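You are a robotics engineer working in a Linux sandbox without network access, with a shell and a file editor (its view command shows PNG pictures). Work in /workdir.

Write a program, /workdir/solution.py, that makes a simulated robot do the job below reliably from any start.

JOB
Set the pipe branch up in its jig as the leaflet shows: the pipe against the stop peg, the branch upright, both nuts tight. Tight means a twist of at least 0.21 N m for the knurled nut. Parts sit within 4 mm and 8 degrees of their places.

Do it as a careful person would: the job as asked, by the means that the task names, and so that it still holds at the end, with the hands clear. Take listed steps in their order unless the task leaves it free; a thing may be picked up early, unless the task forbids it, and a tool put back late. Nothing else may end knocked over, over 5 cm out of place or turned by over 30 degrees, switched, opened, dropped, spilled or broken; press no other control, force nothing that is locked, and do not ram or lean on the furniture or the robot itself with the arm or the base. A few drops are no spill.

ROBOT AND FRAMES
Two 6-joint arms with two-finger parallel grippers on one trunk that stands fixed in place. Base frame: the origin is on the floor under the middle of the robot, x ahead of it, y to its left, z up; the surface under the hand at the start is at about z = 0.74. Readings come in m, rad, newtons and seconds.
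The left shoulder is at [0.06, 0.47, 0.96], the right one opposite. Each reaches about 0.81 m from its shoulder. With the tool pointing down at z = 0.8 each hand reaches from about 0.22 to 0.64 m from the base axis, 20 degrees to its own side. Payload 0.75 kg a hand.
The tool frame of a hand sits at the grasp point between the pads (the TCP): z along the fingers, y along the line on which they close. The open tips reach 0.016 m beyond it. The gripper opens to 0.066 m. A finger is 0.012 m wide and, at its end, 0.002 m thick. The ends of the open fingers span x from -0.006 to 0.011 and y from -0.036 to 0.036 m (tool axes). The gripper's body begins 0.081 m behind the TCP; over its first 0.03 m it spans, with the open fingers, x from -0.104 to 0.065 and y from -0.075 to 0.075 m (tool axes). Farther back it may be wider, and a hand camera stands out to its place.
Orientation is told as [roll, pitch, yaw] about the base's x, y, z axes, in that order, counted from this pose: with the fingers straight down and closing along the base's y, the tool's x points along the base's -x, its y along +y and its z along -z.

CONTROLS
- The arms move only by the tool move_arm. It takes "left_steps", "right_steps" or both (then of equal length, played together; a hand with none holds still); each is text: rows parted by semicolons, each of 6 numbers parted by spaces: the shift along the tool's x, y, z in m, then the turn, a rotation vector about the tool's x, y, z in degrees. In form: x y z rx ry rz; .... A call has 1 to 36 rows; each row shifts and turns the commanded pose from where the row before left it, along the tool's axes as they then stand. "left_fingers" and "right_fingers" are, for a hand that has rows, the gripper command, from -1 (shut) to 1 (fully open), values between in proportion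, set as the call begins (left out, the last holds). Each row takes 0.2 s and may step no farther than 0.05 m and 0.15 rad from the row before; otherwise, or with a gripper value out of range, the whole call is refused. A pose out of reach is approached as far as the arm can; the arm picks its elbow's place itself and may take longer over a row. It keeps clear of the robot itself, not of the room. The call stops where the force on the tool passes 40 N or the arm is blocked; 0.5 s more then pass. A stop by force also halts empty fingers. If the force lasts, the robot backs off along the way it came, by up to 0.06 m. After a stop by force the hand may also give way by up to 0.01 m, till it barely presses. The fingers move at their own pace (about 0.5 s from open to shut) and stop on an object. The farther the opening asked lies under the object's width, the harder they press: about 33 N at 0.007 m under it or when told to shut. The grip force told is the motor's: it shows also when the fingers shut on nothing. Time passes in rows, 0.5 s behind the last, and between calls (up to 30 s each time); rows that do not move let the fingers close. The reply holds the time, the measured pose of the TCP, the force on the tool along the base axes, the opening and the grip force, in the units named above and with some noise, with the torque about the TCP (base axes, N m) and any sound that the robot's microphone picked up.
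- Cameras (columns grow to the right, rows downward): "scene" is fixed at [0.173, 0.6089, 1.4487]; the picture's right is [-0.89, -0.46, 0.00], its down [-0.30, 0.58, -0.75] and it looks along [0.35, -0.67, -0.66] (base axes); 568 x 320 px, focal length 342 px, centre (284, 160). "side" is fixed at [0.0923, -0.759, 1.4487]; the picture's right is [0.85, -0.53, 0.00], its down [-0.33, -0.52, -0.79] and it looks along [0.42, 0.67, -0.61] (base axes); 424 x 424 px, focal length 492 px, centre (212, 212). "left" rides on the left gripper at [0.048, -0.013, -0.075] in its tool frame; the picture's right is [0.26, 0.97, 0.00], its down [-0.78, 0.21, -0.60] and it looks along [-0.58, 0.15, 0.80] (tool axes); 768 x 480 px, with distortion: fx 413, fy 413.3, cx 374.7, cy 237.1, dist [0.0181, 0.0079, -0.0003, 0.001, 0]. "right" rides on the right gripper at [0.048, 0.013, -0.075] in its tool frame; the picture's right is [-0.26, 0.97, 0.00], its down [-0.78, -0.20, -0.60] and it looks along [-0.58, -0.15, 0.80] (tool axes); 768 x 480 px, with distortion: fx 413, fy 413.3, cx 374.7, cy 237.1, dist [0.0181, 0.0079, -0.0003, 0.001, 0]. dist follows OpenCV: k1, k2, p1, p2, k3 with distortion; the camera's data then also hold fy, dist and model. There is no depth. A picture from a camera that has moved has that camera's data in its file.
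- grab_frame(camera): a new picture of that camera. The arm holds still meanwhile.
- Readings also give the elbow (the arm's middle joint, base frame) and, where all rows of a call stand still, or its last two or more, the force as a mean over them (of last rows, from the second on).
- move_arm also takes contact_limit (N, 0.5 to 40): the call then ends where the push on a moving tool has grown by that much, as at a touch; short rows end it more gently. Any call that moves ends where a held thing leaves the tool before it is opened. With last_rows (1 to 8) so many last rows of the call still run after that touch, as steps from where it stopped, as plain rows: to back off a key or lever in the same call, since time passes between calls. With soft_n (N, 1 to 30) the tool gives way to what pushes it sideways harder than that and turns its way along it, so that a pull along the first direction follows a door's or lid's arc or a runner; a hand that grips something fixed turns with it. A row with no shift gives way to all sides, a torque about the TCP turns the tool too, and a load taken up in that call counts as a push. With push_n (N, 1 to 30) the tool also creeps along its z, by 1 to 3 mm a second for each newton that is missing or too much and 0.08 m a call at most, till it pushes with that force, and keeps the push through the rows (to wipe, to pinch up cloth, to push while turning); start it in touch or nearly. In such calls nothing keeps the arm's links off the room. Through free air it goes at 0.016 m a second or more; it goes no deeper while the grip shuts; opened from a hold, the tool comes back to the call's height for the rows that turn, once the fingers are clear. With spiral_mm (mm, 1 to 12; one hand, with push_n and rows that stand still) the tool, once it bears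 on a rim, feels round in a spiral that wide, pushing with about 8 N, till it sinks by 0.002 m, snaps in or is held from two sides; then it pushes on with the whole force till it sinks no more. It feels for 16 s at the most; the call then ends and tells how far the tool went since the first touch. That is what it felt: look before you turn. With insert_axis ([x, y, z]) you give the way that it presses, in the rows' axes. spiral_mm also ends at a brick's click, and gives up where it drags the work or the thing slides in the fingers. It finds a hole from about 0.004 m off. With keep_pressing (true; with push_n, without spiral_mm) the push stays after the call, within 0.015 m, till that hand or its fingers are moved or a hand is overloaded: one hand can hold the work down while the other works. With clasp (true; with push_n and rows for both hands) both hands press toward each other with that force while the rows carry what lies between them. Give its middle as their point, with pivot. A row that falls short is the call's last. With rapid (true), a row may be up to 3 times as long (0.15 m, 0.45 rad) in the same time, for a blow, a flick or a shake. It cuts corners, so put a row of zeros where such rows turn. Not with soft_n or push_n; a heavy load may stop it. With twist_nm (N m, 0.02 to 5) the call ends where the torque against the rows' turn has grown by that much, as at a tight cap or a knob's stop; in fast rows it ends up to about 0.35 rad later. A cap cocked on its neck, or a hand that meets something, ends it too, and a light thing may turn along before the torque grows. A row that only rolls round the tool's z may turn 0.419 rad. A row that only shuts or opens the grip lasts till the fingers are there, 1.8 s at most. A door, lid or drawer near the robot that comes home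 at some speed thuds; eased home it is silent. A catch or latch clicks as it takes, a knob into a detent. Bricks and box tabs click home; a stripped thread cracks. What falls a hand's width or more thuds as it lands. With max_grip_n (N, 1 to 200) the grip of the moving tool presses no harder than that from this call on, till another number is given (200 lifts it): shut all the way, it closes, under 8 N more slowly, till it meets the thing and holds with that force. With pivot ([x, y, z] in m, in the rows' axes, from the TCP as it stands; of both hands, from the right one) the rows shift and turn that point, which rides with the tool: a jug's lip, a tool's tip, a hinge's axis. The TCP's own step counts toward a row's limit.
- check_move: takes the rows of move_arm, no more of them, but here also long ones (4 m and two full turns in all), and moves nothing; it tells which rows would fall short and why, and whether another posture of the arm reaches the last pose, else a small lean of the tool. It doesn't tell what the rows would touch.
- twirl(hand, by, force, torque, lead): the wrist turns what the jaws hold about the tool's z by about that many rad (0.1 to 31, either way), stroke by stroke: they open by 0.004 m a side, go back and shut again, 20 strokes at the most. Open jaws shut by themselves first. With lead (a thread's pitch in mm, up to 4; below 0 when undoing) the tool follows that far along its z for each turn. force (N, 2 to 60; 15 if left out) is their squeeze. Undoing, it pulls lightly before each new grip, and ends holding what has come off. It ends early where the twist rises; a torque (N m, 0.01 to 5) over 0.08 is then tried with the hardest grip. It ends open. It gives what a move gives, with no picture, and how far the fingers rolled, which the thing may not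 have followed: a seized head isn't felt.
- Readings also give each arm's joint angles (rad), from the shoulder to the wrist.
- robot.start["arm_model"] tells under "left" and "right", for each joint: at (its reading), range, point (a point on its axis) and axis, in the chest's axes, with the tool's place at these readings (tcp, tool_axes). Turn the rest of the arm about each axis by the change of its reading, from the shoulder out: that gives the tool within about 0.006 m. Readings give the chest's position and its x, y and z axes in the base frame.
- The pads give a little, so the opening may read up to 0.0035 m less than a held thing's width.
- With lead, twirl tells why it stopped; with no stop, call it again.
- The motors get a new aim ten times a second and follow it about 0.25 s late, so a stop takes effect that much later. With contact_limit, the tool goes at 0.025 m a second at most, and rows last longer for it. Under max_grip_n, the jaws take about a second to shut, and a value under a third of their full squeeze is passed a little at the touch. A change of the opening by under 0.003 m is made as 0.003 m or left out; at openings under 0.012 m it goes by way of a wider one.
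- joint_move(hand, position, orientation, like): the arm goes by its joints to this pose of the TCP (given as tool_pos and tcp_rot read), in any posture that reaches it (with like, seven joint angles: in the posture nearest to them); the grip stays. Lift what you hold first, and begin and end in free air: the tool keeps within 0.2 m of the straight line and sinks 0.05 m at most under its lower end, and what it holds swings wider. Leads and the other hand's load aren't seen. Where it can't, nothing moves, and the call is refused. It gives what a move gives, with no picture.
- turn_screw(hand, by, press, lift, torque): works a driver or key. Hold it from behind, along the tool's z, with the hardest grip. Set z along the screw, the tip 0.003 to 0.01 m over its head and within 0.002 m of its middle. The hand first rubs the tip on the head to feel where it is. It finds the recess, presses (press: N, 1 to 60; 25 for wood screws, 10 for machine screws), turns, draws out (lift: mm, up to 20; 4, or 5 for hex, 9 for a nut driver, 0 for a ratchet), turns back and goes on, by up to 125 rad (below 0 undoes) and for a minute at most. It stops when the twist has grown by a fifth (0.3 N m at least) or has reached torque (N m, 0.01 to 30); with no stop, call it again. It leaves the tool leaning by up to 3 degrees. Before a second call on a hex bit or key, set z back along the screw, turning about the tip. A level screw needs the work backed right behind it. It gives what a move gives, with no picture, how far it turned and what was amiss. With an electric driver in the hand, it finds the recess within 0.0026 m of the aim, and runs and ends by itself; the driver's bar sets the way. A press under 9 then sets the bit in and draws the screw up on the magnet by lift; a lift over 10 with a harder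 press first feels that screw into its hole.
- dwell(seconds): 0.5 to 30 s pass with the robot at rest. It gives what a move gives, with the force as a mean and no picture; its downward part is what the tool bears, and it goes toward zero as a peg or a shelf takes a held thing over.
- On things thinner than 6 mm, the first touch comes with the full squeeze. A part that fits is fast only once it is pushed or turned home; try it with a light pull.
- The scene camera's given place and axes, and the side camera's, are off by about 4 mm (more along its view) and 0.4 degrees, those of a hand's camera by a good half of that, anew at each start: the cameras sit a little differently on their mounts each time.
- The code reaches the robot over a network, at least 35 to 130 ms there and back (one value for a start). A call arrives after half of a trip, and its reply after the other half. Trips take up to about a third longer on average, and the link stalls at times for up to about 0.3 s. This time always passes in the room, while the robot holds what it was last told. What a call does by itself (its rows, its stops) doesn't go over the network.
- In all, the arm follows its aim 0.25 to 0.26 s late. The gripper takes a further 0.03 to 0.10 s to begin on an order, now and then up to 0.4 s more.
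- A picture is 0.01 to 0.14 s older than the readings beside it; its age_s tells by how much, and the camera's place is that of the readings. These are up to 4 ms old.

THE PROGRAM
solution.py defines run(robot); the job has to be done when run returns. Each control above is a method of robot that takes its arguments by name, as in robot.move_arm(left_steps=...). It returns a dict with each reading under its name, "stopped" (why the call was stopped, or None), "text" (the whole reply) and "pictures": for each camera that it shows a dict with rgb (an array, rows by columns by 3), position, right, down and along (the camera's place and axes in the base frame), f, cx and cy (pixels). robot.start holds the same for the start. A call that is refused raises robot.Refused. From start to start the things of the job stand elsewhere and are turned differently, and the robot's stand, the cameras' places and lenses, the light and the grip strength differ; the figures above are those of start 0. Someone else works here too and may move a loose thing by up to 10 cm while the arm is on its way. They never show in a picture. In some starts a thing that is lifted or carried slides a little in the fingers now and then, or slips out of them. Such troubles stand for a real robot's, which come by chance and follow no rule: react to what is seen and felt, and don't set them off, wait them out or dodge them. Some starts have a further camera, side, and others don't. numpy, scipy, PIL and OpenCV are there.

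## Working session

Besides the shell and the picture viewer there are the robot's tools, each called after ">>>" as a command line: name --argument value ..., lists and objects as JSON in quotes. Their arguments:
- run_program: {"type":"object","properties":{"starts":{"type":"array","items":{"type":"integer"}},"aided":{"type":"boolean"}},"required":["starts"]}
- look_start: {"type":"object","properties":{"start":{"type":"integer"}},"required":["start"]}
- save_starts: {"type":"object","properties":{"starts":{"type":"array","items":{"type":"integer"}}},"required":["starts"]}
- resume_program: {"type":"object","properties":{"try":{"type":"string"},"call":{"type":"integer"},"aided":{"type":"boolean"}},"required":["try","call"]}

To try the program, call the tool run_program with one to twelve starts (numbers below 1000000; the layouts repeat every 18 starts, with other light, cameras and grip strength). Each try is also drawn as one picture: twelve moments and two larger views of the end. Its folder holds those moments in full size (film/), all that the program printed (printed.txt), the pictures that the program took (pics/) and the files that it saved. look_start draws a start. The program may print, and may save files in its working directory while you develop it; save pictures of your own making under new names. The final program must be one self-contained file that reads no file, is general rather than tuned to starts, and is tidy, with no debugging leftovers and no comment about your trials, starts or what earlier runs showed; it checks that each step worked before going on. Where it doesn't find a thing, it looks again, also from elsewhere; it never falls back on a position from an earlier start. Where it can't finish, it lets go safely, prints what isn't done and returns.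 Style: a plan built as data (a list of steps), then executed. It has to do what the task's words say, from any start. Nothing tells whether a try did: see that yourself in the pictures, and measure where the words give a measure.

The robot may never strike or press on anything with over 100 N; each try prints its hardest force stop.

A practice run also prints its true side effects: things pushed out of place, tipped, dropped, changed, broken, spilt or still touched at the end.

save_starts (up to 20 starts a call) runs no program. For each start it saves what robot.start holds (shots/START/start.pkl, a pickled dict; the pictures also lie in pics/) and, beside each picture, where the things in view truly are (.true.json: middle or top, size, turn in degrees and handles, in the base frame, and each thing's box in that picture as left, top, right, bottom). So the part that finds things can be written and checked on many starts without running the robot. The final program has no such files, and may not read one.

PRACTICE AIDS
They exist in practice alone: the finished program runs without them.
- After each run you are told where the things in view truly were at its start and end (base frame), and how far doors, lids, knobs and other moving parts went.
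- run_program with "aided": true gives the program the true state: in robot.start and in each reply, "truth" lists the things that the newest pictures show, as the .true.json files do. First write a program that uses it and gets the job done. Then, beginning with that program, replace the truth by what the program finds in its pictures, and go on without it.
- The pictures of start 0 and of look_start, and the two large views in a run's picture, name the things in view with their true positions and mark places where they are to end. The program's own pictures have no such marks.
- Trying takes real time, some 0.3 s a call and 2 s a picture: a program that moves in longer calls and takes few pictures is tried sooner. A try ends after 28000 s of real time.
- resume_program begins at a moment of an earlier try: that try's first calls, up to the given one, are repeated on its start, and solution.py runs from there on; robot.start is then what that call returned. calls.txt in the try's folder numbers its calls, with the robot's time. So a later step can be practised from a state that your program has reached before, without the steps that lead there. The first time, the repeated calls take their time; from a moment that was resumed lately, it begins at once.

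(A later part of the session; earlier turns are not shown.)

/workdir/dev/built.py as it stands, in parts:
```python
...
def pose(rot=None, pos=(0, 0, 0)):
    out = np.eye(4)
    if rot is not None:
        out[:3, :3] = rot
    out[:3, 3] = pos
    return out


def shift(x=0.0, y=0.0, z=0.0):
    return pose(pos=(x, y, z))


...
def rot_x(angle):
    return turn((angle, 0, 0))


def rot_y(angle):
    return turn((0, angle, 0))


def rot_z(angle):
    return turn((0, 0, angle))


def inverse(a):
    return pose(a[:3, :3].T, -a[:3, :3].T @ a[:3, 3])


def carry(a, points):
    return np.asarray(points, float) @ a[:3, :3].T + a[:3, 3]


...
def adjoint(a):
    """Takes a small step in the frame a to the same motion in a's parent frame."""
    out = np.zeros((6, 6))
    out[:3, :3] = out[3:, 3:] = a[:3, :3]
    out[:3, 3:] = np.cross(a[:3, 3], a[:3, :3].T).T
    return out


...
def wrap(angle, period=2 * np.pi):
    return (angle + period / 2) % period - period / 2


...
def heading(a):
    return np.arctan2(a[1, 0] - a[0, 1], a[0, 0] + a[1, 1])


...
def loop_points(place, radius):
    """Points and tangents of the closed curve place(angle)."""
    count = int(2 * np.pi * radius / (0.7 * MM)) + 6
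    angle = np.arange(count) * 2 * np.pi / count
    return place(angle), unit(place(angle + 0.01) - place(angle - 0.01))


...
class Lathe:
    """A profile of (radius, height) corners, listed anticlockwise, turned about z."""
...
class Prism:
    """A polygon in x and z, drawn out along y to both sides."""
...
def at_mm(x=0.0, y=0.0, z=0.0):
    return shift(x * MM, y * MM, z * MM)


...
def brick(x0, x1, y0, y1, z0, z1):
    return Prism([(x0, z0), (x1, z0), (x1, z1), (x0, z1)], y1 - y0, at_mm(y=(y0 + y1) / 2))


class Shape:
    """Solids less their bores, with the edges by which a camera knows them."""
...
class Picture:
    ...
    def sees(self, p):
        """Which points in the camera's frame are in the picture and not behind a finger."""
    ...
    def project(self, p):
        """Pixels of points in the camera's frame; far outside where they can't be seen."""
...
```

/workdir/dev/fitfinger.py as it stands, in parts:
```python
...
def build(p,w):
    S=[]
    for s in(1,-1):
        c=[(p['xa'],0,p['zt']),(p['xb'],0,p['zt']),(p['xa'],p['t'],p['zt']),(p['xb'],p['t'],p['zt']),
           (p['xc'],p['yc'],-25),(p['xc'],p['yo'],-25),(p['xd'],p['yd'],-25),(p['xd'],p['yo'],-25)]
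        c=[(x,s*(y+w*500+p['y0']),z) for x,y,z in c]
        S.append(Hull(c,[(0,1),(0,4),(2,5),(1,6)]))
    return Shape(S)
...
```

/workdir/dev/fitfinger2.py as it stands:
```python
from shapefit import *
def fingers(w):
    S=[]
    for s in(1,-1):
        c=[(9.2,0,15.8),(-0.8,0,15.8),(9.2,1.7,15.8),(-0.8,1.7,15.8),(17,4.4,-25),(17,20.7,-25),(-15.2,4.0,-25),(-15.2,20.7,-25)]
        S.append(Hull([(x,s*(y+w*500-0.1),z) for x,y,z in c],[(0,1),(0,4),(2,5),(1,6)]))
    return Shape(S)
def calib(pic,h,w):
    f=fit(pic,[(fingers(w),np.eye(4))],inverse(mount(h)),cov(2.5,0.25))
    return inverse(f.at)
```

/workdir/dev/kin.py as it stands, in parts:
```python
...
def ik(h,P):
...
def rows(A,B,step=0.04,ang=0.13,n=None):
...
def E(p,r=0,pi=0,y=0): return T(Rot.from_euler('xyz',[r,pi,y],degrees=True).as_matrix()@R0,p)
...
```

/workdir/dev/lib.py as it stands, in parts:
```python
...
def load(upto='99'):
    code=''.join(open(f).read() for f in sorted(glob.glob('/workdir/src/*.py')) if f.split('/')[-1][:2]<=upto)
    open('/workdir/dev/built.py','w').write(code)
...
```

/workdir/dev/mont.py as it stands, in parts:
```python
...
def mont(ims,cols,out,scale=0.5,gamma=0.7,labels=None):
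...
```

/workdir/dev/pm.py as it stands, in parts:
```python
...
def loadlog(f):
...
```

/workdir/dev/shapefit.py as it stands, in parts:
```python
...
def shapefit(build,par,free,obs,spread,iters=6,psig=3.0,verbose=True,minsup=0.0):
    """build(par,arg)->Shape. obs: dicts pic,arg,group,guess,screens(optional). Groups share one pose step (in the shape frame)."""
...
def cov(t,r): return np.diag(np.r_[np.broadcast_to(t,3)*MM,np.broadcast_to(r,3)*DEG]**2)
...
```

```bash
cd /workdir && cat > /tmp/a.py <<'E'
import sys,pickle; sys.path.insert(0,'/workdir/dev')
import numpy as np,kin
from scipy.spatial.transform import Rotation as Rot
np.set_printoptions(precision=1,suppress=True,linewidth=200)
L=pickle.load(open('/workdir/runs/011_start0/log.pkl','rb'))
s=pickle.load(open('/workdir/shots/0/start.pkl','rb'))
C=kin.pose(s,'right');P=kin.E([0.33,-0.25,0.92])
def app(C,row):
    row=np.array(row,float);return C@kin.T(Rot.from_rotvec(np.round(row[3:],2),degrees=True).as_matrix(),np.round(row[:3],4))
for r in kin.rows(C,P).split(';'): C=app(C,[float(v) for v in r.split()])
for i,(tag,row,n,r) in enumerate(L):
    for k in range(n): C=app(C,row)
    T=kin.pose(r,'right')
    if i in(27,53,79,105): q0=kin.ik('right',C)
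    if i<27: print(i,tag,'dq',(kin.ik('right',T)-kin.ik('right',C))*1e3,'dp',(T-C)[:3,3]*1e3)
    elif i<79 or i>104: print(i,tag,'cmd',(kin.ik('right',C)-q0)*1e3,'meas',(kin.ik('right',T)-q0)*1e3,'euler',Rot.from_matrix(C[:3,:3]@kin.R0).as_euler('xyz')*1e3,C[:3,3]*1e3)
E
python /tmp/a.py
```

```text
0 zero dq [  1.  -15.2 -10.3  -0.   17.9  -1.1] dp [0.1 0.5 8.1]
1 acc dq [  0.7 -13.8  -5.8   0.5  14.2  -1.6] dp [-0.5  0.   6.4]
2 acc dq [ -0.1 -12.1  -5.    1.1  13.9  -0.6] dp [-0.6 -0.3  5.6]
3 acc dq [ -4.1 -11.2   2.1   2.6   6.   -8.4] dp [-0.5 -1.7  3.4]
4 acc dq [-3.7 -8.3  2.1  2.6  3.1 -8. ] dp [-0.2 -1.3  2.4]
5 acc dq [ -3.3 -10.1   4.3   2.5   2.7  -7.5] dp [-0.7 -1.6  2.5]
6 acc dq [-3.5 -8.8  3.9  2.5  1.8 -7.7] dp [-0.4 -1.5  2.2]
7 acc dq [-3.7 -9.5  3.3  2.5  0.2 -7.8] dp [ 0.1 -1.2  2.6]
8 acc dq [-4.9 -9.8  5.5  3.8 -0.4 -9.6] dp [-0.1 -1.8  2.2]
9 acc dq [-0.6 26.1 -9.8  1.8 10.9 -1.7] dp [-0.1  0.  -6.9]
10 acc dq [  3.3  25.8 -11.1   1.3  11.9   0.4] dp [-0.7  1.2 -6.1]
11 acc dq [ 1.5 21.2 -4.9  1.5  7.5 -1.4] dp [-1.1  0.1 -6.1]
12 acc dq [ 0.1 17.6 -2.   1.8  5.4 -2.9] dp [-1.1 -0.5 -5.6]
13 acc dq [-0.8 15.5 -0.8  2.6  2.  -8.3] dp [-0.7 -0.4 -5.2]
14 acc dq [ -1.2  14.1  -1.6   6.3   1.4 -11.5] dp [-0.7  0.3 -4.5]
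15 acc dq [ -0.   10.7  -1.2   5.1   1.9 -12.7] dp [-0.9  0.4 -3.4]
16 acc dq [ -2.    9.7  -1.4   6.2   2.6 -11.1] dp [-0.6  0.  -3. ]
17 acc dq [-0.9  8.3 -0.7  2.4  2.2 -7.8] dp [-0.5 -0.3 -2.7]
18 acc dq [-1.5  6.4  1.9  3.5 -0.9 -8.4] dp [-0.6 -0.4 -2.7]
19 acc dq [ 0.2  4.3  3.4 -0.7 -1.7  7.6] dp [-0.7 -0.7 -2.4]
20 acc dq [-2.3  5.3 -0.8  2.9  1.5  7.1] dp [-0.  -0.4 -1.6]
21 acc dq [-1.8  4.4 -0.5  5.2  1.4 -3.5] dp [-0.4  0.  -1.4]
22 acc dq [-2.7  3.5  0.4  5.2  1.4 -3.4] dp [-0.4 -0.4 -1.3]
23 acc dq [-1.1 -1.  -6.   5.4  6.7 -1.9] dp [0.2 0.9 2. ]
24 acc dq [-1.4 -5.4 -7.3  5.5 11.  -4.3] dp [0.1 0.7 3.9]
25 acc dq [-0.8  6.4  3.   3.4  0.2 -2.7] dp [-1.2 -0.6 -3. ]
26 acc dq [-2.1 13.8  2.2  5.4  1.4 -3.9] dp [-1.3 -0.8 -5.4]
27 big cmd [0. 0. 0. 0. 0. 0.] meas [-3.6  4.   5.6  4.3 -0.8 -4.8] euler [  0.2  -0.1 -50.4] [ 330.4 -237.7  926.9]
28 stair1 cmd [ 0.4  0.4 -0.5 -0.   0.1  0.4] meas [-2.9  4.4  3.6  4.3  0.8 -4.1] euler [  0.2  -0.1 -50.4] [ 330.4 -237.5  926.9]
29 stair1 cmd [ 0.8  0.8 -1.1 -0.   0.3  0.8] meas [-2.5  4.4  2.5  4.3  1.9 -3.7] euler [  0.2  -0.1 -50.4] [ 330.4 -237.3  926.9]
30 stair1 cmd [ 1.2  1.2 -1.6 -0.   0.4  1.2] meas [-2.3  4.9  1.6  4.3  2.4 -3.5] euler [  0.2  -0.1 -50.4] [ 330.4 -237.1  926.9]
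31 stair1 cmd [ 1.6  1.7 -2.2 -0.   0.5  1.6] meas [-1.9  3.7  2.3  3.6  0.7 -2.8] euler [  0.2  -0.1 -50.4] [ 330.4 -236.9  926.9]
32 stair1 cmd [ 2.   2.1 -2.7 -0.   0.6  2. ] meas [-1.8  4.   1.6  3.6  1.1 -2.7] euler [  0.2  -0.1 -50.4] [ 330.4 -236.7  926.9]
33 stair1 cmd [ 2.4  2.5 -3.3 -0.   0.8  2.4] meas [-0.4  3.8 -0.1  2.1  1.5 -0.6] euler [  0.2  -0.1 -50.4] [ 330.4 -236.5  926.9]
34 stair1 cmd [ 2.8  2.9 -3.8 -0.   0.9  2.8] meas [-1.   2.9  0.4  3.7  0.5 -1.9] euler [  0.2  -0.1 -50.4] [ 330.4 -236.3  926.9]
35 stair1 cmd [ 3.2  3.3 -4.3 -0.   1.   3.2] meas [ 0.7  3.8 -1.5  3.7  1.5 -0.2] euler [  0.2  -0.1 -50.4] [ 330.4 -236.1  926.9]
36 stair1 cmd [ 3.6  3.7 -4.9 -0.   1.2  3.6] meas [ 0.7  4.1 -2.2  3.7  2.  -0.2] euler [  0.2  -0.1 -50.4] [ 330.5 -235.9  926.9]
37 stair1 cmd [ 4.1  4.1 -5.4 -0.   1.3  4.1] meas [ 0.9  4.1 -2.7  3.7  2.4  0. ] euler [  0.2  -0.1 -50.4] [ 330.5 -235.7  926.9]
38 stair1 cmd [ 4.5  4.6 -6.  -0.   1.4  4.5] meas [ 1.   4.4 -3.4  3.7  2.8  0.1] euler [  0.2  -0.1 -50.4] [ 330.5 -235.5  926.9]
39 stair1 cmd [ 4.9  5.  -6.5 -0.   1.6  4.9] meas [ 1.   4.4 -3.4  3.7  2.8  0.1] euler [  0.2  -0.1 -50.4] [ 330.5 -235.3  926.9]
40 stair1 cmd [ 5.3  5.4 -7.1 -0.   1.7  5.3] meas [ 1.   4.7 -4.1  3.7  3.3  0.1] euler [  0.2  -0.1 -50.4] [ 330.5 -235.1  926.9]
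41 stair1 cmd [ 5.7  5.8 -7.6 -0.   1.8  5.7] meas [ 2.8  4.8 -4.2  3.7  3.3  1.9] euler [  0.2  -0.1 -50.4] [ 330.5 -234.9  926.9]
42 stair1 cmd [ 6.1  6.2 -8.2 -0.   2.   6.1] meas [ 3.2  4.6 -4.4  2.9  2.9  2.6] euler [  0.2  -0.1 -50.4] [ 330.5 -234.7  926.9]
43 stair1 cmd [ 6.5  6.6 -8.7 -0.   2.1  6.5] meas [ 4.4  4.8 -5.   2.9  3.3  3.8] euler [  0.2  -0.1 -50.4] [ 330.5 -234.5  926.9]
44 stair1 cmd [ 6.9  7.  -9.3 -0.   2.2  6.9] meas [ 4.3  5.2 -6.2  2.9  4.2  3.7] euler [  0.2  -0.1 -50.4] [ 330.5 -234.3  926.9]
45 stair1 cmd [ 7.3  7.5 -9.8 -0.   2.4  7.3] meas [ 3.5  4.6 -5.9  4.5  3.   2.2] euler [  0.2  -0.1 -50.4] [ 330.5 -234.1  926.9]
46 stair1 cmd [  7.7   7.9 -10.4  -0.    2.5   7.7] meas [ 3.7  4.7 -6.3  4.5  3.4  2.4] euler [  0.2  -0.1 -50.4] [ 330.6 -233.9  926.9]
47 stair1 cmd [  8.1   8.3 -10.9  -0.    2.6   8.1] meas [ 3.7  5.1 -6.9  4.5  3.5  2.5] euler [  0.2  -0.1 -50.4] [ 330.6 -233.7  926.9]
48 stair1 cmd [  8.5   8.7 -11.5  -0.    2.8   8.5] meas [ 3.5  5.2 -7.4  4.5  3.9  2.3] euler [  0.2  -0.1 -50.4] [ 330.6 -233.5  926.9]
49 stair1 cmd [  8.9   9.1 -12.   -0.    2.9   8.9] meas [ 5.   5.9 -7.9  4.5  3.8  3.7] euler [  0.2  -0.1 -50.4] [ 330.6 -233.3  926.9]
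50 stair1 cmd [  9.3   9.5 -12.6  -0.    3.    9.3] meas [ 5.   6.1 -8.6  4.5  4.2  3.7] euler [  0.2  -0.1 -50.4] [ 330.6 -233.1  926.9]
51 stair1 cmd [  9.7  10.  -13.1  -0.    3.2   9.7] meas [ 5.   6.4 -9.4  4.5  4.7  3.8] euler [  0.2  -0.1 -50.4] [ 330.6 -232.9  926.9]
52 stair1 cmd [ 10.1  10.4 -13.7  -0.    3.3  10.1] meas [ 6.   5.6 -8.7  3.   3.3  5.4] euler [  0.2  -0.1 -50.4] [ 330.6 -232.7  926.9]
53 big cmd [0. 0. 0. 0. 0. 0.] meas [-1.3 -4.   3.2  1.5  2.4 -8.9] euler [  0.2  -0.1 -94. ] [ 330.6 -232.7  926.9]
54 stair5 cmd [0.  0.  0.  0.  0.  1.7] meas [-1.5 -3.9  3.1  4.6  2.3 -6.4] euler [  0.2  -0.1 -95.7] [ 330.6 -232.7  926.9]
55 stair5 cmd [0.  0.  0.  0.  0.  3.5] meas [-1.9 -4.3  3.7  5.3  1.5 -7.1] euler [  0.2  -0.1 -97.5] [ 330.6 -232.7  926.9]
56 stair5 cmd [0.  0.  0.  0.  0.  5.2] meas [-1.8 -3.9  3.1  5.3  1.6 -6.1] euler [  0.2  -0.1 -99.2] [ 330.6 -232.7  926.9]
57 stair5 cmd [0. 0. 0. 0. 0. 7.] meas [-1.  -4.3  3.6  3.   0.8  3.7] euler [   0.2   -0.1 -101. ] [ 330.6 -232.7  926.9]
58 stair5 cmd [0.  0.  0.  0.  0.  8.7] meas [-0.8 -4.1  3.4  3.   0.9  3.9] euler [   0.2   -0.1 -102.7] [ 330.6 -232.7  926.9]
59 stair5 cmd [ 0.   0.   0.   0.   0.  10.5] meas [-0.7 -4.2  3.8  3.   0.5  4.1] euler [   0.2   -0.1 -104.5] [ 330.6 -232.7  926.9]
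60 stair5 cmd [ 0.   0.   0.   0.   0.  12.2] meas [-0.4 -4.   3.6  3.   0.5  4.3] euler [   0.2   -0.1 -106.2] [ 330.6 -232.7  926.9]
61 stair5 cmd [ 0.  0.  0.  0.  0. 14.] meas [ 0.2 -4.6  4.4  1.4 -1.  13.6] euler [   0.2   -0.1 -108. ] [ 330.6 -232.7  926.9]
62 stair5 cmd [ 0.   0.   0.   0.   0.  15.7] meas [ 0.  -4.5  3.9  1.4 -0.6 13.4] euler [   0.2   -0.1 -109.7] [ 330.6 -232.7  926.9]
63 stair5 cmd [ 0.   0.   0.   0.   0.  17.5] meas [ 0.2 -4.3  3.6  1.4 -0.6 13.7] euler [   0.2   -0.1 -111.4] [ 330.6 -232.7  926.9]
64 stair5 cmd [ 0.   0.   0.   0.   0.  19.2] meas [ 0.4 -4.1  3.4  1.4 -0.5 13.9] euler [   0.2   -0.1 -113.2] [ 330.6 -232.7  926.9]
65 stair5 cmd [ 0.   0.   0.   0.   0.  20.9] meas [ 0.4 -4.1  3.4  1.4 -0.5 13.9] euler [   0.2   -0.1 -114.9] [ 330.6 -232.7  926.9]
66 stair5 cmd [ 0.   0.   0.   0.   0.  22.7] meas [ 0.1 -4.1  2.7  4.5  0.1 16.2] euler [   0.2   -0.1 -116.7] [ 330.6 -232.7  926.9]
67 stair5 cmd [ 0.   0.   0.   0.   0.  24.4] meas [-0.5 -3.9  2.3  4.5  0.2 15.6] euler [   0.2   -0.1 -118.4] [ 330.6 -232.7  926.9]
68 stair5 cmd [ 0.   0.   0.   0.   0.  26.2] meas [-0.5 -3.9  2.3  4.5  0.2 15.6] euler [   0.2   -0.1 -120.2] [ 330.6 -232.7  926.9]
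69 stair5 cmd [ 0.   0.   0.   0.   0.  27.9] meas [-0.5 -4.6  3.3  2.8 -1.5 23.4] euler [   0.2   -0.1 -121.9] [ 330.6 -232.7  926.9]
70 stair5 cmd [ 0.   0.   0.   0.   0.  29.7] meas [-0.6 -4.4  3.   2.8 -1.4 23.2] euler [   0.2   -0.1 -123.7] [ 330.6 -232.7  926.9]
71 stair5 cmd [ 0.   0.   0.   0.   0.  31.4] meas [-0.6 -4.4  3.   2.8 -1.4 23.2] euler [   0.2   -0.1 -125.4] [ 330.6 -232.7  926.9]
72 stair5 cmd [ 0.   0.   0.   0.   0.  33.2] meas [ 0.2 -3.5  2.7 -0.3 -1.7 31.3] euler [   0.2   -0.1 -127.1] [ 330.6 -232.7  926.9]
73 stair5 cmd [ 0.   0.   0.   0.   0.  34.9] meas [-0.  -3.3  2.4 -0.3 -1.6 31.1] euler [   0.2   -0.1 -128.9] [ 330.6 -232.7  926.9]
74 stair5 cmd [ 0.   0.   0.   0.   0.  36.7] meas [-0.  -3.3  2.4 -0.3 -1.6 33.1] euler [   0.2   -0.1 -130.6] [ 330.6 -232.7  926.9]
75 stair5 cmd [ 0.   0.   0.   0.   0.  38.4] meas [ 0.  -2.9  1.8 -0.3 -1.5 33.2] euler [   0.2   -0.1 -132.4] [ 330.6 -232.7  926.9]
76 stair5 cmd [ 0.   0.   0.   0.   0.  40.1] meas [-0.2 -3.3  1.6  5.2 -0.5 32.6] euler [   0.2   -0.1 -134.1] [ 330.6 -232.7  926.9]
77 stair5 cmd [ 0.   0.   0.   0.   0.  41.9] meas [-0.2 -3.3  1.6  5.2 -0.5 32.6] euler [   0.2   -0.1 -135.9] [ 330.6 -232.7  926.9]
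78 stair5 cmd [ 0.   0.   0.   0.   0.  43.6] meas [-0.2 -3.   0.9  5.2 -0.  32.7] euler [   0.2   -0.1 -137.6] [ 330.6 -232.7  926.9]
105 big cmd [0. 0. 0. 0. 0. 0.] meas [ -6.2  -8.6   1.5   5.7   0.4 -10.4] euler [ -43.4   -0.1 -137.6] [ 330.6 -232.7  916.9]
106 stair3 cmd [ 0.6  0.8 -1.1 -1.2  1.6  1.1] meas [-5.1 -7.2 -0.2  4.4  2.4 -8.7] euler [ -45.1   -0.1 -137.6] [ 330.6 -232.7  916.9]
107 stair3 cmd [ 1.2  1.6 -2.1 -2.4  3.2  2.2] meas [-5.1 -7.2 -0.2  4.4  2.4 -8.7] euler [ -46.9   -0.1 -137.6] [ 330.6 -232.7  916.9]
108 stair3 cmd [ 1.8  2.4 -3.2 -3.5  4.8  3.3] meas [-4.9 -7.  -0.5  4.4  2.5 -8.5] euler [ -48.6   -0.1 -137.6] [ 330.6 -232.7  916.9]
109 stair3 cmd [ 2.4  3.3 -4.2 -4.7  6.4  4.3] meas [-4.9 -7.  -0.5  4.4  2.5 -8.5] euler [ -50.4   -0.1 -137.6] [ 330.6 -232.7  916.9]
110 stair3 cmd [ 3.   4.1 -5.3 -5.9  8.   5.4] meas [ 0.4 -7.2 -0.1 -4.9  1.8  0.9] euler [ -52.1   -0.1 -137.6] [ 330.6 -232.7  916.9]
111 stair3 cmd [ 3.6  4.9 -6.3 -7.1  9.7  6.5] meas [ 0.4 -7.3 -0.  -4.9  1.7 -1.1] euler [ -53.9   -0.1 -137.6] [ 330.6 -232.7  916.9]
112 stair3 cmd [ 4.3  5.7 -7.4 -8.2 11.3  7.6] meas [ 1.  -7.6  0.1 -4.9  2.  -0.5] euler [ -55.6   -0.1 -137.6] [ 330.6 -232.7  916.9]
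113 stair3 cmd [ 4.9  6.5 -8.4 -9.4 12.9  8.6] meas [ 1.1 -4.1 -2.7 -5.5  9.8 -0.4] euler [ -57.4   -0.1 -137.6] [ 330.6 -232.7  916.9]
114 stair3 cmd [  5.5   7.4  -9.5 -10.5  14.5   9.7] meas [ 1.1 -3.6 -3.2 -5.5  9.9 -0.4] euler [ -59.1   -0.1 -137.6] [ 330.6 -232.7  916.9]
115 stair3 cmd [  6.1   8.2 -10.5 -11.7  16.1  10.7] meas [ 1.1 -3.4 -4.  -5.5 10.4 -0.4] euler [ -60.8   -0.1 -137.6] [ 330.6 -232.7  916.9]
116 stair3 cmd [  6.7   9.  -11.6 -12.8  17.7  11.8] meas [  3.7  -1.7  -5.  -11.3  11.8   6.7] euler [ -62.6   -0.1 -137.6] [ 330.6 -232.7  916.9]
117 stair3 cmd [  7.3   9.8 -12.6 -14.   19.3  12.8] meas [  4.5  -2.   -4.5 -13.   10.5   8.4] euler [ -64.3   -0.1 -137.6] [ 330.6 -232.7  916.9]
118 stair3 cmd [  7.9  10.6 -13.7 -15.1  20.9  13.9] meas [  4.6  -1.8  -5.2 -13.1  10.9   6.4] euler [ -66.1   -0.1 -137.6] [ 330.6 -232.7  916.9]
119 stair3 cmd [  8.5  11.5 -14.7 -16.3  22.6  14.9] meas [  5.2   5.2 -12.5 -13.6  19.9   6.9] euler [ -67.8   -0.1 -137.6] [ 330.6 -232.7  916.9]
120 stair3 cmd [  9.1  12.3 -15.8 -17.4  24.2  15.9] meas [  5.4   5.6 -13.5 -13.6  20.4   7.1] euler [ -69.6   -0.1 -137.6] [ 330.6 -232.7  916.9]
121 stair3 cmd [  9.7  13.1 -16.8 -18.6  25.8  17. ] meas [  5.4   5.6 -13.5 -13.6  20.4   7.1] euler [ -71.3   -0.1 -137.6] [ 330.6 -232.7  916.9]
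122 stair3 cmd [ 10.2  14.  -17.9 -19.7  27.4  18. ] meas [  5.4   5.6 -13.5 -13.6  20.4   7.1] euler [ -73.1   -0.1 -137.6] [ 330.6 -232.7  916.9]
123 stair3 cmd [ 10.8  14.8 -18.9 -20.8  29.   19. ] meas [  5.6   5.8 -13.8 -13.5  20.5   7.3] euler [ -74.8   -0.1 -137.6] [ 330.6 -232.7  916.9]
124 stair3 cmd [ 11.4  15.6 -20.  -21.9  30.7  20. ] meas [ 10.4   6.2 -14.7 -22.2  23.7  17.8] euler [ -76.5   -0.1 -137.6] [ 330.6 -232.7  916.9]
125 stair3 cmd [ 12.   16.5 -21.  -23.1  32.3  21. ] meas [ 10.4   6.2 -14.7 -22.2  23.7  17.8] euler [ -78.3   -0.1 -137.6] [ 330.6 -232.7  916.9]
126 stair3 cmd [ 12.6  17.3 -22.1 -24.2  33.9  22.1] meas [ 10.4   7.8 -17.7 -22.6  33.6  17.5] euler [ -80.    -0.1 -137.6] [ 330.6 -232.7  916.9]
127 stair3 cmd [ 13.2  18.1 -23.1 -25.3  35.5  23.1] meas [ 10.4   8.1 -18.4 -22.6  34.1  17.5] euler [ -81.8   -0.1 -137.6] [ 330.6 -232.7  916.9]
128 stair3 cmd [ 13.8  19.  -24.2 -26.4  37.1  24.1] meas [ 10.4   8.4 -19.2 -22.6  34.6  17.5] euler [ -83.5   -0.1 -137.6] [ 330.6 -232.7  916.9]
129 stair3 cmd [ 14.4  19.8 -25.2 -27.5  38.8  25.1] meas [ 10.5   8.8 -19.7 -22.6  34.7  17.5] euler [ -85.3   -0.1 -137.6] [ 330.6 -232.7  916.9]
130 stair3 cmd [ 15.   20.6 -26.3 -28.6  40.4  26. ] meas [ 10.7   9.  -20.  -22.5  34.8  17.7] euler [ -87.    -0.1 -137.6] [ 330.6 -232.7  916.9]
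```

```bash
cd /workdir
cat > /tmp/a.py <<'E'
import sys; sys.path.insert(0,'/workdir/dev')
from kfit import *
np.set_printoptions(precision=0)
A=pickle.load(open('/workdir/dev/jigfits.pkl','rb'))
for s in range(0,96,16):
    d=A[s:s+16];q=np.array([x['q'] for x in d]);qc=np.array([x['qc'] for x in d]);e=(qc-q)[1:]*1e3;mv=np.diff(qc,axis=0)
    print(d[0]['n'],d[0]['h'])
    for j in range(6): print('  ',j,'+',e[mv[:,j]>0.03,j],'-',e[mv[:,j]<-0.03,j])
E
python /tmp/a.py
```

```text
0 right
   0 + [4. 4. 2. 4. 4. 2. 2. 5.] - [-3. -2. -4. -5. -1. -0. -2.]
   1 + [ 7. -5. -4.  3.  3.  1. -9.] - [-40. -54. -41. -41. -42. -39. -37.]
   2 + [ 9. 34. 17. 11. 16. 13. 17.  4.] - [-6. 14. 14.  3.  1.  2.]
   3 + [ 4.  3.  5.  4.  5.  1. -2.] - [-12.  -7.  -7.  -8.  -9.  -2.  -3. -10.]
   4 + [  4. -12. -12. -11.  -7.  -4.] - [-14.  -8. -10. -12. -12.  -4.]
   5 + [12. 13. -1.  6.  5.  7.  7.] - [ -8. -12.  -8.  -6.  -8.  -2.  -4.   2.]
0 left
   0 + [5. 4. 4. 0. 6. 3. 6.] - [-1. -2.  1. -2. -0. -2. -1.]
   1 + [12. 10. -3.  6. 17. 11.] - [-31. -28. -39. -28. -37. -35. -35. -37.]
   2 + [ 2.  5.  8.  4. 11. 15.  9.  5.] - [-11.  -8.  -7.  16.   0. -19.  -7.]
   3 + [-2. -6. -2. -3. -4. -7. -3.] - [-12.  -7. -15.  -9. -16.  -9. -13. -10.]
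   4 + [  3.  -0. -14.  -8.   9.  -1.] - [-3.  1. -6. -3. -8. -7. -6. -6.]
   5 + [12.  4.  7.  9.  6. 10. 11.  5.] - [-4.  3.  1.  2. -8. -8. -7.]
2 right
   0 + [ 5.  4.  2.  2.  2. -0.  4.  0.] - [-3. -2. -4. -5. -5. -5. -1.]
   1 + [ 9.  7. -9.  1.  1.  1.  0.] - [-36. -36. -36. -45. -35. -25. -33.]
   2 + [13. 12. 15. 25. 12. 14.  5.  6.] - [-13. -15.  21.   3.   1.   1.]
   3 + [ 6.  5.  1.  4.  5.  1. -2.] - [-3. -2. -0. -6. -4.  2.  1. -8.]
   4 + [  6.   7.  -3. -16.  -4.  -5.] - [-12. -19. -10. -10.  -7.  -6.]
   5 + [ 8. 17.  2.  8.  9. -3.  9.] - [-8. -5. -6. -6. -9. -3. -9. -5.]
2 left
   0 + [3. 2. 6. 2. 1. 2. 4.] - [-2. -2.  0. -2. -3. -2. -1.]
   1 + [10. 12.  3.  8. 13. 13.] - [-29. -23. -34. -24. -33. -27. -35. -30.]
   2 + [ 8.  8.  2.  4. 11. 15. 18.  3.] - [-2. -1. -2.  6.  4. -8. -9.]
   3 + [-2. -2.  1. -1.  5.  0. -0.] - [ -9.  -5. -11.  -6.  -6.  -3. -11.  -5.]
   4 + [-1. -5.  0. -4.  3.  5.] - [-10.  -8.  -1.  -7. -10. -14. -18.  -6.]
   5 + [ 9.  7.  9.  4.  5. 10.  6.  9.] - [-4. -3. -2.  2. -6. -1. -7.]
3 right
   0 + [7. 4. 4. 2. 2. 2. 4. 7.] - [-1. -2. -6. -5. -1. -2. -1.]
   1 + [ 9.  0. -9.  5.  1. -2.  0.] - [-41. -38. -31. -39. -30. -27. -31.]
   2 + [23. 12. 14. 18.  7. 21. 12.  8.] - [-9. -1. 28.  2.  3. 13.]
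   3 + [ 1.  1.  1.  1. -0. -2.  0.] - [-12.  -7.  -7.  -8.  -5.  -5.  -5. -12.]
   4 + [ -1.   2.   2. -20.  -2.  -9.] - [ -8. -13. -17. -10.  -7.  -7.]
   5 + [10. 15.  2. 10.  3. 11. 10.] - [-3. -8. -4.  6. -4. -5. -3. -1.]
3 left
   0 + [ 3.  2. -0. -2.  4.  3.  8.] - [ 1. -0.  1. -4. -2. -2. -3.]
   1 + [  2.  21. -17.   8.   5.   7.] - [-34. -27. -51. -37. -37. -30. -39. -37.]
   2 + [11.  8. 32. 13. 13.  3. 18.  5.] - [  1.  11. -33.  44.  -3.   2.  -2.]
   3 + [-1.  3.  8.  4.  8.  0.  4.] - [ -9.  -4.  -4.  -0. -13.  -3.  -6.  -3.]
   4 + [ -4.  14. -23.  -4.  -2.   3.] - [ -8. -10. -20.  -3. -10.  -0. -18.  -4.]
   5 + [14. -3.  7.  8.  5.  8.  4.  7.] - [-4. -1. -6. -5. -3. -3. -3.]
```

```bash
cd /workdir && cat > /tmp/a.py <<'E'
import sys; sys.path.insert(0,'/workdir/dev')
from pm import *
ims=[];lab=[]
for f in('007_start8','007_start2'):
    for o in loadlog(f):
        t=[x for x in o['truth'] if x['name']==o['name']] if o['truth'] else []
        if not t or 'pipe' in o['name']: continue
        cam=o['tool']@o['M']
        t=min(t,key=lambda x:np.linalg.norm(x['centre']-o['tool'][:3,3]))
        p=carry(inverse(cam),t['centre']);c=o['pic'].project(p);r=int(413*0.06/p[2])
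        im=cv2.getRectSubPix(o['pic'].rgb,(2*r,2*r),tuple(map(float,c)));ims.append(cv2.resize(im,(250,250),interpolation=cv2.INTER_CUBIC));lab.append(f'{f[-1]} {o["name"][:5]} {p[2]:.2f}')
print(len(ims));mont(ims[:24],6,'/workdir/v/a.png',1,0.7,lab)
E
python /tmp/a.py
```

```text
16
```

View /workdir/v/a.png

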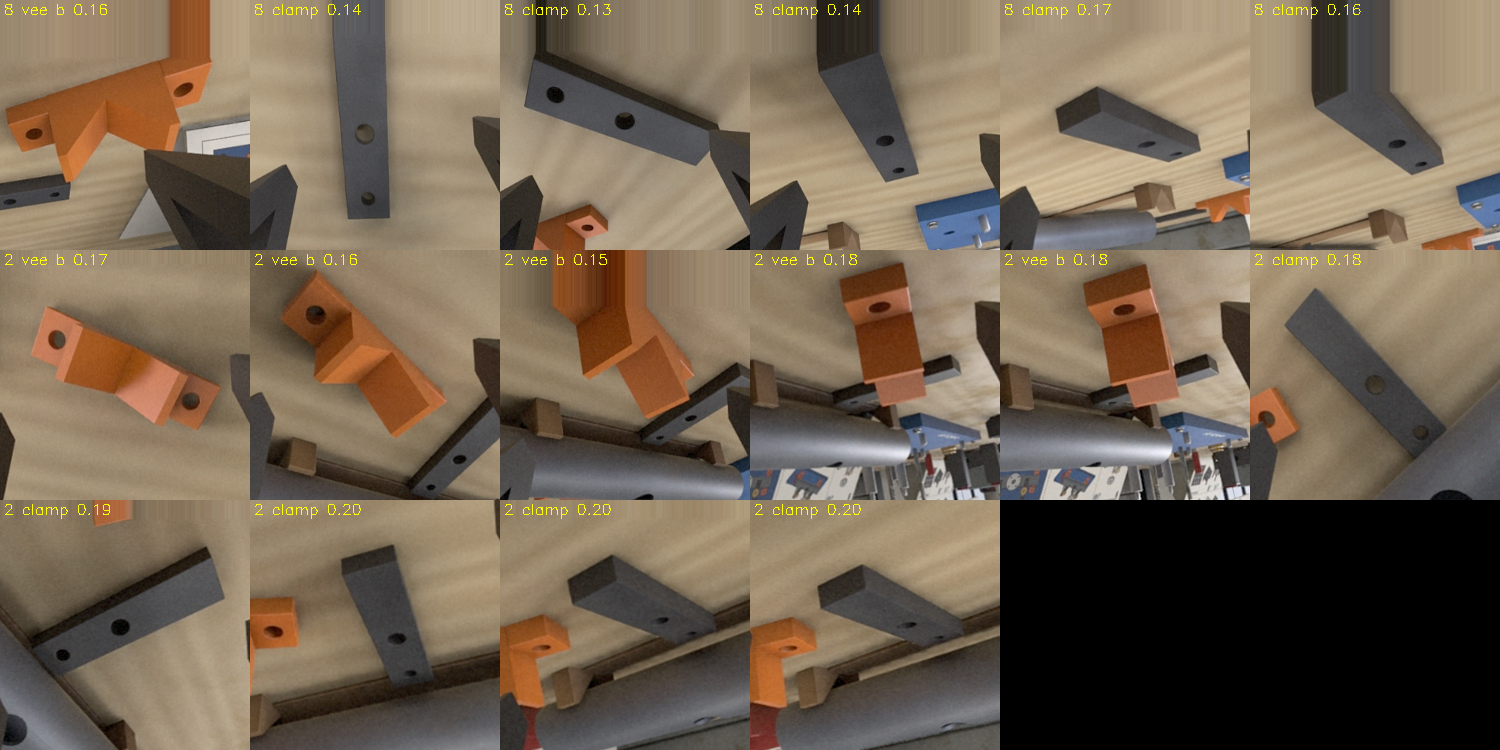

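```bash
cd /workdir/dev && cat >> pm.py <<'E'
def vee(p,a=None):
    b,H,t,v,e=p['b'],p['H'],p['t'],p['v'],p['e']
    body=Prism([(-b,0),(b,0),(b,H),(t,H),(0,v),(-t,H),(-b,H)],p['w'])
    ears=[brick(s*p['L'] if s<0 else b,-b if s<0 else p['L'],-p['ew']/2,p['ew']/2,0,e) for s in(1,-1)]
    return Shape([body]+ears,[rod(p['r'],0,e,at_mm(s*p['hx'])) for s in(1,-1)])
VEE=dict(b=26,H=34,t=23,v=11.5,e=9,w=24,L=46,ew=22,r=4.6,hx=36)
def strap(p,a=None):
    return Shape([brick(-p['L'],p['L'],-p['w'],p['w'],0,p['H'])],[rod(p['r1'],0,p['H'],at_mm(p['x1'])),rod(p['r2'],0,p['H'],at_mm(p['x2']))])
STRAP=dict(L=45.5,w=11,H=10,r1=4.8,x1=3,r2=3.7,x2=35)
def pipe(p,a=None):
    tube=Lathe([(p['ri'],-p['L']),(p['r'],-p['L']),(p['r'],p['L']),(p['ri'],p['L'])],rot_y(np.pi/2))
    h=p['h']*MM
    rims=[loop_points(lambda a,R=R*MM:np.c_[h*np.cos(a),h*np.sin(a),np.sqrt(R*R-(h*np.sin(a))**2)],h) for R in(p['r'],)]
    return Shape([tube],[],rims)
PIPE=dict(L=120,r=21,ri=18,h=10)
def peg(p,a=None): return Shape([Lathe([(0,0),(p['r0'],0),(p['rs'],p['c']),(p['rs'],p['hs']),(p['r'],p['hs']),(p['r'],p['H']),(0,p['H'])],rings=[1,2,4,5])])
PEG=dict(r0=4,c=2,rs=5.4,hs=14,r=8,H=62)
def branch(p,a=None): return Shape([Lathe([(p['ri'],0),(p['r0'],0),(p['r'],p['c']),(p['r'],p['H']-p['c2']),(p['r1'],p['H']),(p['ri'],p['H'])])])
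BRANCH=dict(ri=8,r0=9.3,r1=9.3,r=10.5,c=2,c2=2,H=60)
def nut(p,a=None): return Shape([Lathe([(p['ri'],0),(p['rc'],0),(p['rc'],p['hc']),(p['r'],p['hc']),(p['r'],p['H']),(p['ri'],p['H'])])])
NUT=dict(ri=4,rc=9,hc=5,r=15,H=16)
def flange(p,a=None):
    return Shape([Lathe([(p['rs'],0),(p['rh'],0),(p['rh'],p['hh']),(p['r'],p['hh']),(p['r'],p['H']),(p['ri'],p['H']),(p['ri'],p['hs']),(p['rs'],p['hs'])])],
       [rod(p['rb'],p['hh'],p['H'],rot_z(k*np.pi/2+np.pi/4)@at_mm(p['pc'])) for k in range(4)])
FLANGE=dict(rs=11,rh=15,hh=10,r=29,H=18,ri=7.5,hs=10,rb=3,pc=21.5)
def saddle(p,a=None):
    R=p['R'];zc=p['zc']
    body=Lathe([(p['ri'],0),(p['r'],0),(p['r'],p['H']),(p['rm'],p['H']),(p['rs'],p['H']-p['c']),(p['rs'],p['hs']),(p['ri'],p['hs'])],rings=[2,3,4,5,6])
    r=p['r']*MM
    cur=loop_points(lambda a:np.c_[r*np.cos(a),r*np.sin(a),np.maximum(zc*MM+np.sqrt((R*MM)**2-(r*np.sin(a))**2),0)],r)
    return Shape([body],[rod(R-0.2,-20,20,at_mm(z=zc)@rot_y(np.pi/2),rings=[])],[cur])
SADDLE=dict(R=21,zc=-12.3,ri=8,r=17,H=30,rm=12.5,rs=11,c=1.5,hs=18)
def truthpose(t,name):
    c=np.array(t['centre']);H=t['size'][2]
    P=pose(pos=c)@rot_z(t['yaw']*DEG+(np.pi/2 if name in('vee block','clamp strap') else 0))
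    return P if 'drilled' in name else P@shift(z=-H/2)
def gather(files,name,build,par,yaws=(0,),rolls=(0,),minsup=0.4):
    S=build(par);obs=[]
    for f in files:
        if f not in CACHE: CACHE[f]=loadlog(f)
        for k,o in enumerate(CACHE[f]):
            cam=o['tool']@o['M']
            for j,t in enumerate(x for x in o['truth'] or [] if x['name']==name):
                best=None
                for y in yaws:
                  for r in rolls:
                    P=truthpose(t,name)@rot_z(y*DEG)@rot_x(r*DEG);g=inverse(cam)@P
                    if not 0.05<g[2,3]<(0.3 if 'drilled' in name else 0.24) or not o['pic'].sees(carry(g,[S.middle]))[0]: continue
                    A=adjoint(inverse(P)@o['tool']@shift(z=-0.08));C=A@cov(4,2.5)@A.T+cov(1,[10 if len(rolls)>1 else 1,1,10 if len(yaws)>2 else 1])
                    ft=fit(o['pic'],[(S,np.eye(4))],g,C)
                    if best is None or ft.score>best.score: best=ft
                if best and best.support>minsup and best.count>40: obs.append(dict(o,guess=best.at,group=f'{f}{k}_{j}',t=t))
    return obs
CACHE={}
def show(obs,S,out,n=12,cols=6,size=250):
    ims=[]
    for o in sorted(obs,key=lambda o:o['at'][2,3])[:n]:
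        p=carry(o['at'],S.middle);c=o['pic'].project(p);r=int(413*S.radius*1.05/p[2])
        im=cv2.resize(cv2.getRectSubPix(o['pic'].rgb,(2*r,2*r),tuple(map(float,c))),(size,size),interpolation=cv2.INTER_CUBIC);im=(255*(im/255.)**0.6).astype(np.uint8)
        for u in (o['trace'].pixels[::2]-c)*size/(2*r)+size/2-0.5: cv2.circle(im,tuple((u*16).astype(int)),10,(0,255,0),-1,cv2.LINE_AA,4)
        ims.append(im)
    if out: mont(ims,cols,out,1,1)
    return ims
E
cat > /tmp/a.py <<'E'
import sys; sys.path.insert(0,'/workdir/dev')
from pm import *
F7=['007_start2','007_start8','007_start12'];ims=[]
for name,b,par,fix,kw in(('vee block',vee,VEE,['L'],{}),('clamp strap',strap,STRAP,['L'],dict(yaws=(0,180))),('drilled pipe',pipe,PIPE,['r'],dict(rolls=(-70,-45,-20,0,20,45,70)))):
    obs=gather(F7,name,b,par,**kw);print(name,len(obs))
    p,_=shapefit(b,par,[k for k in par if k not in fix],obs,cov(3,2),iters=10)
    ims+=show(obs,b(p),None,6)
mont(ims,6,'/workdir/v/a.png',1,1)
E
export OMP_NUM_THREADS=1; time python /tmp/a.py
```

```text
vee block 18
b=26.05(0.03) H=34.03(0.06) t=22.00(0.03) v=11.86(0.08) e=9.59(0.04) w=24.07(0.04) ew=23.84(0.04) r=4.25(0.03) hx=36.09(0.04)
support [0.57 0.63 0.66 0.58 0.61 0.56 0.56 0.61 0.5  0.65 0.67 0.7  0.8  0.67 0.69 0.67 0.69 0.81]
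clamp strap 20
w=10.95(0.03) H=9.66(0.06) r1=4.55(0.03) x1=2.47(0.07) r2=3.52(0.03) x2=34.48(0.06)
support [0.83 0.76 0.69 0.56 0.73 0.63 0.56 0.59 0.72 0.61 0.75 0.74 0.75 0.79 0.65 0.78 0.7  0.84 0.73 0.8 ]
drilled pipe 24
L=119.59(0.19) ri=18.95(0.07) h=9.92(0.05)
support [0.66 0.59 0.47 0.5  0.61 0.65 0.66 0.5  0.7  0.61 0.69 0.7  0.6  0.61 0.58 0.61 0.72 0.76 0.67 0.66 0.71 0.77 0.76 0.72]
real	0m27.781s
user	0m26.774s
sys	0m0.944s
```

View /workdir/v/a.png

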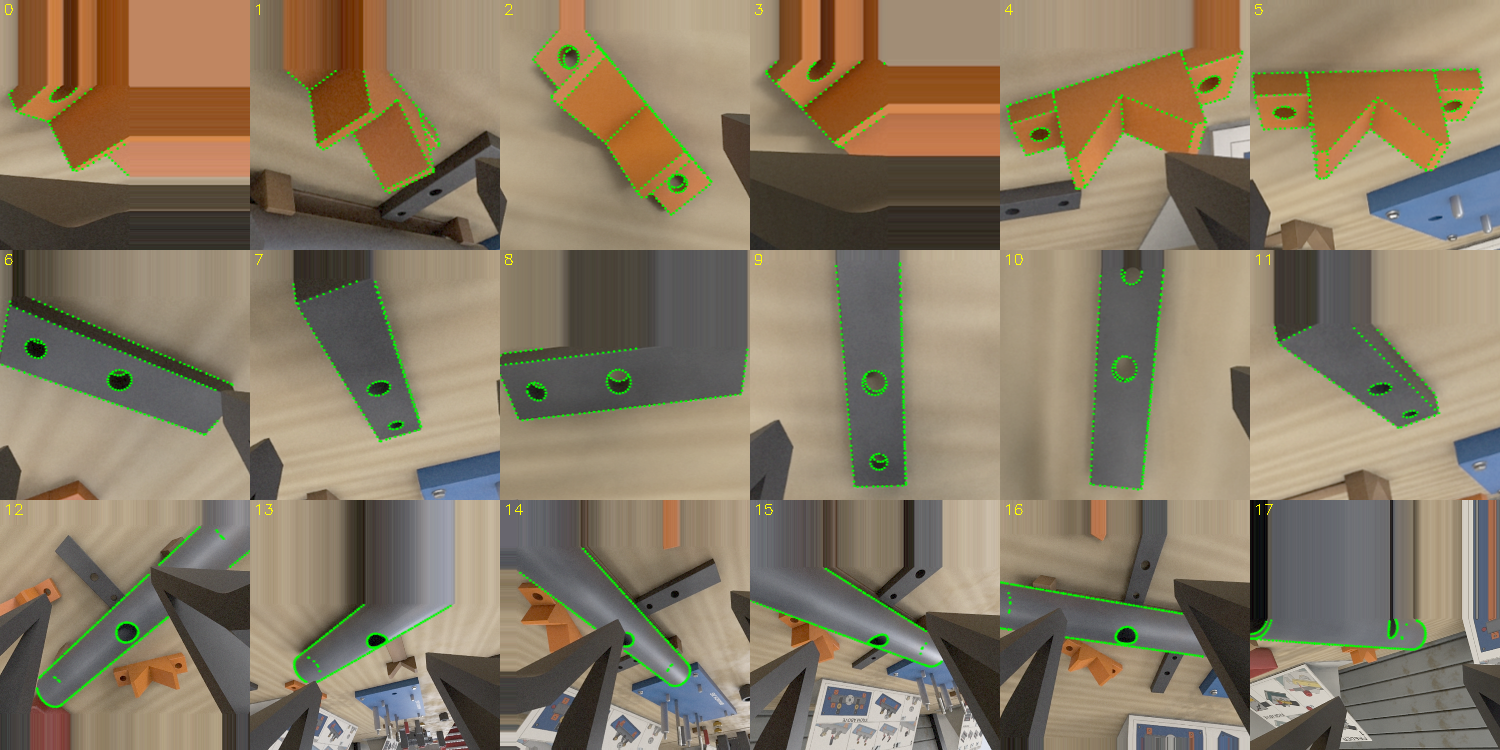

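```bash
cd /workdir/dev && cat > /tmp/a.py <<'E'
import sys; sys.path.insert(0,'/workdir/dev')
from pm import *
F8=['008_start8','008_start12'];ims=[]
for name,b,par,fix,kw in(('stop peg',peg,PEG,['H'],{}),('short branch pipe',branch,BRANCH,['H'],{}),('knurled nut',nut,NUT,['r'],{}),('pipe flange',flange,FLANGE,['r'],dict(yaws=(0,45))),('branch saddle',saddle,SADDLE,['r','R'],dict(yaws=(0,90)))):
    obs=gather(F8,name,b,par,minsup=0.3,**kw);print(name,len(obs))
    p,_=shapefit(b,par,[k for k in par if k not in fix],obs,cov(3,2),iters=10)
    if name in('pipe flange','branch saddle'): print([round(wrap(heading(o['tool']@o['M']@o['at'])-o['t']['yaw']*DEG)/DEG) for o in obs])
    ims+=show(sorted(obs,key=lambda o:abs(inverse(o['at'])[2,3]))[:6],b(p),None,6)
mont(ims,6,'/workdir/v/a.png',1,1)
E
export OMP_NUM_THREADS=1; time python /tmp/a.py
```

```text
stop peg 13
r0=4.06(0.50) c=1.59(0.47) rs=5.75(0.06) hs=14.03(0.36) r=7.92(0.05)
support [0.74 0.66 0.58 0.71 0.66 0.76 0.65 0.63 0.36 0.63 0.62 0.68 0.66]
short branch pipe 20
ri=7.79(0.04) r0=10.14(0.19) r1=9.37(0.05) r=10.49(0.04) c=0.32(0.16) c2=1.33(0.04)
support [0.7  0.71 0.65 0.77 0.68 0.63 0.65 0.66 0.67 0.68 0.77 0.52 0.72 0.71 0.69 0.7  0.51 0.7  0.61 0.83]
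knurled nut 20
ri=4.30(0.03) rc=7.92(0.19) hc=5.40(0.14) H=15.87(0.14)
support [0.62 0.61 0.5  0.57 0.38 0.54 0.62 0.48 0.59 0.57 0.53 0.64 0.54 0.52 0.59 0.45 0.57 0.52 0.57 0.64]
pipe flange 8
rs=10.80(0.24) rh=16.48(0.85) hh=6.79(0.44) H=16.92(0.42) ri=7.76(0.03) hs=11.03(0.43) rb=2.73(0.02) pc=22.37(0.03)
support [0.75 0.76 0.76 0.83 0.77 0.71 0.77 0.79]
[-1, -2, -2, -3, -3, -3, -3, -3]
branch saddle 7
zc=-13.25(0.19) ri=7.89(0.07) H=29.28(0.19) rm=10.88(0.05) rs=10.96(0.05) c=0.23(0.08) hs=16.30(0.20)
support [0.72 0.64 0.71 0.69 0.61 0.43 0.7 ]
[-1, -1, -3, 1, -1, 89, -2]
real	0m19.953s
user	0m18.879s
sys	0m0.726s
```

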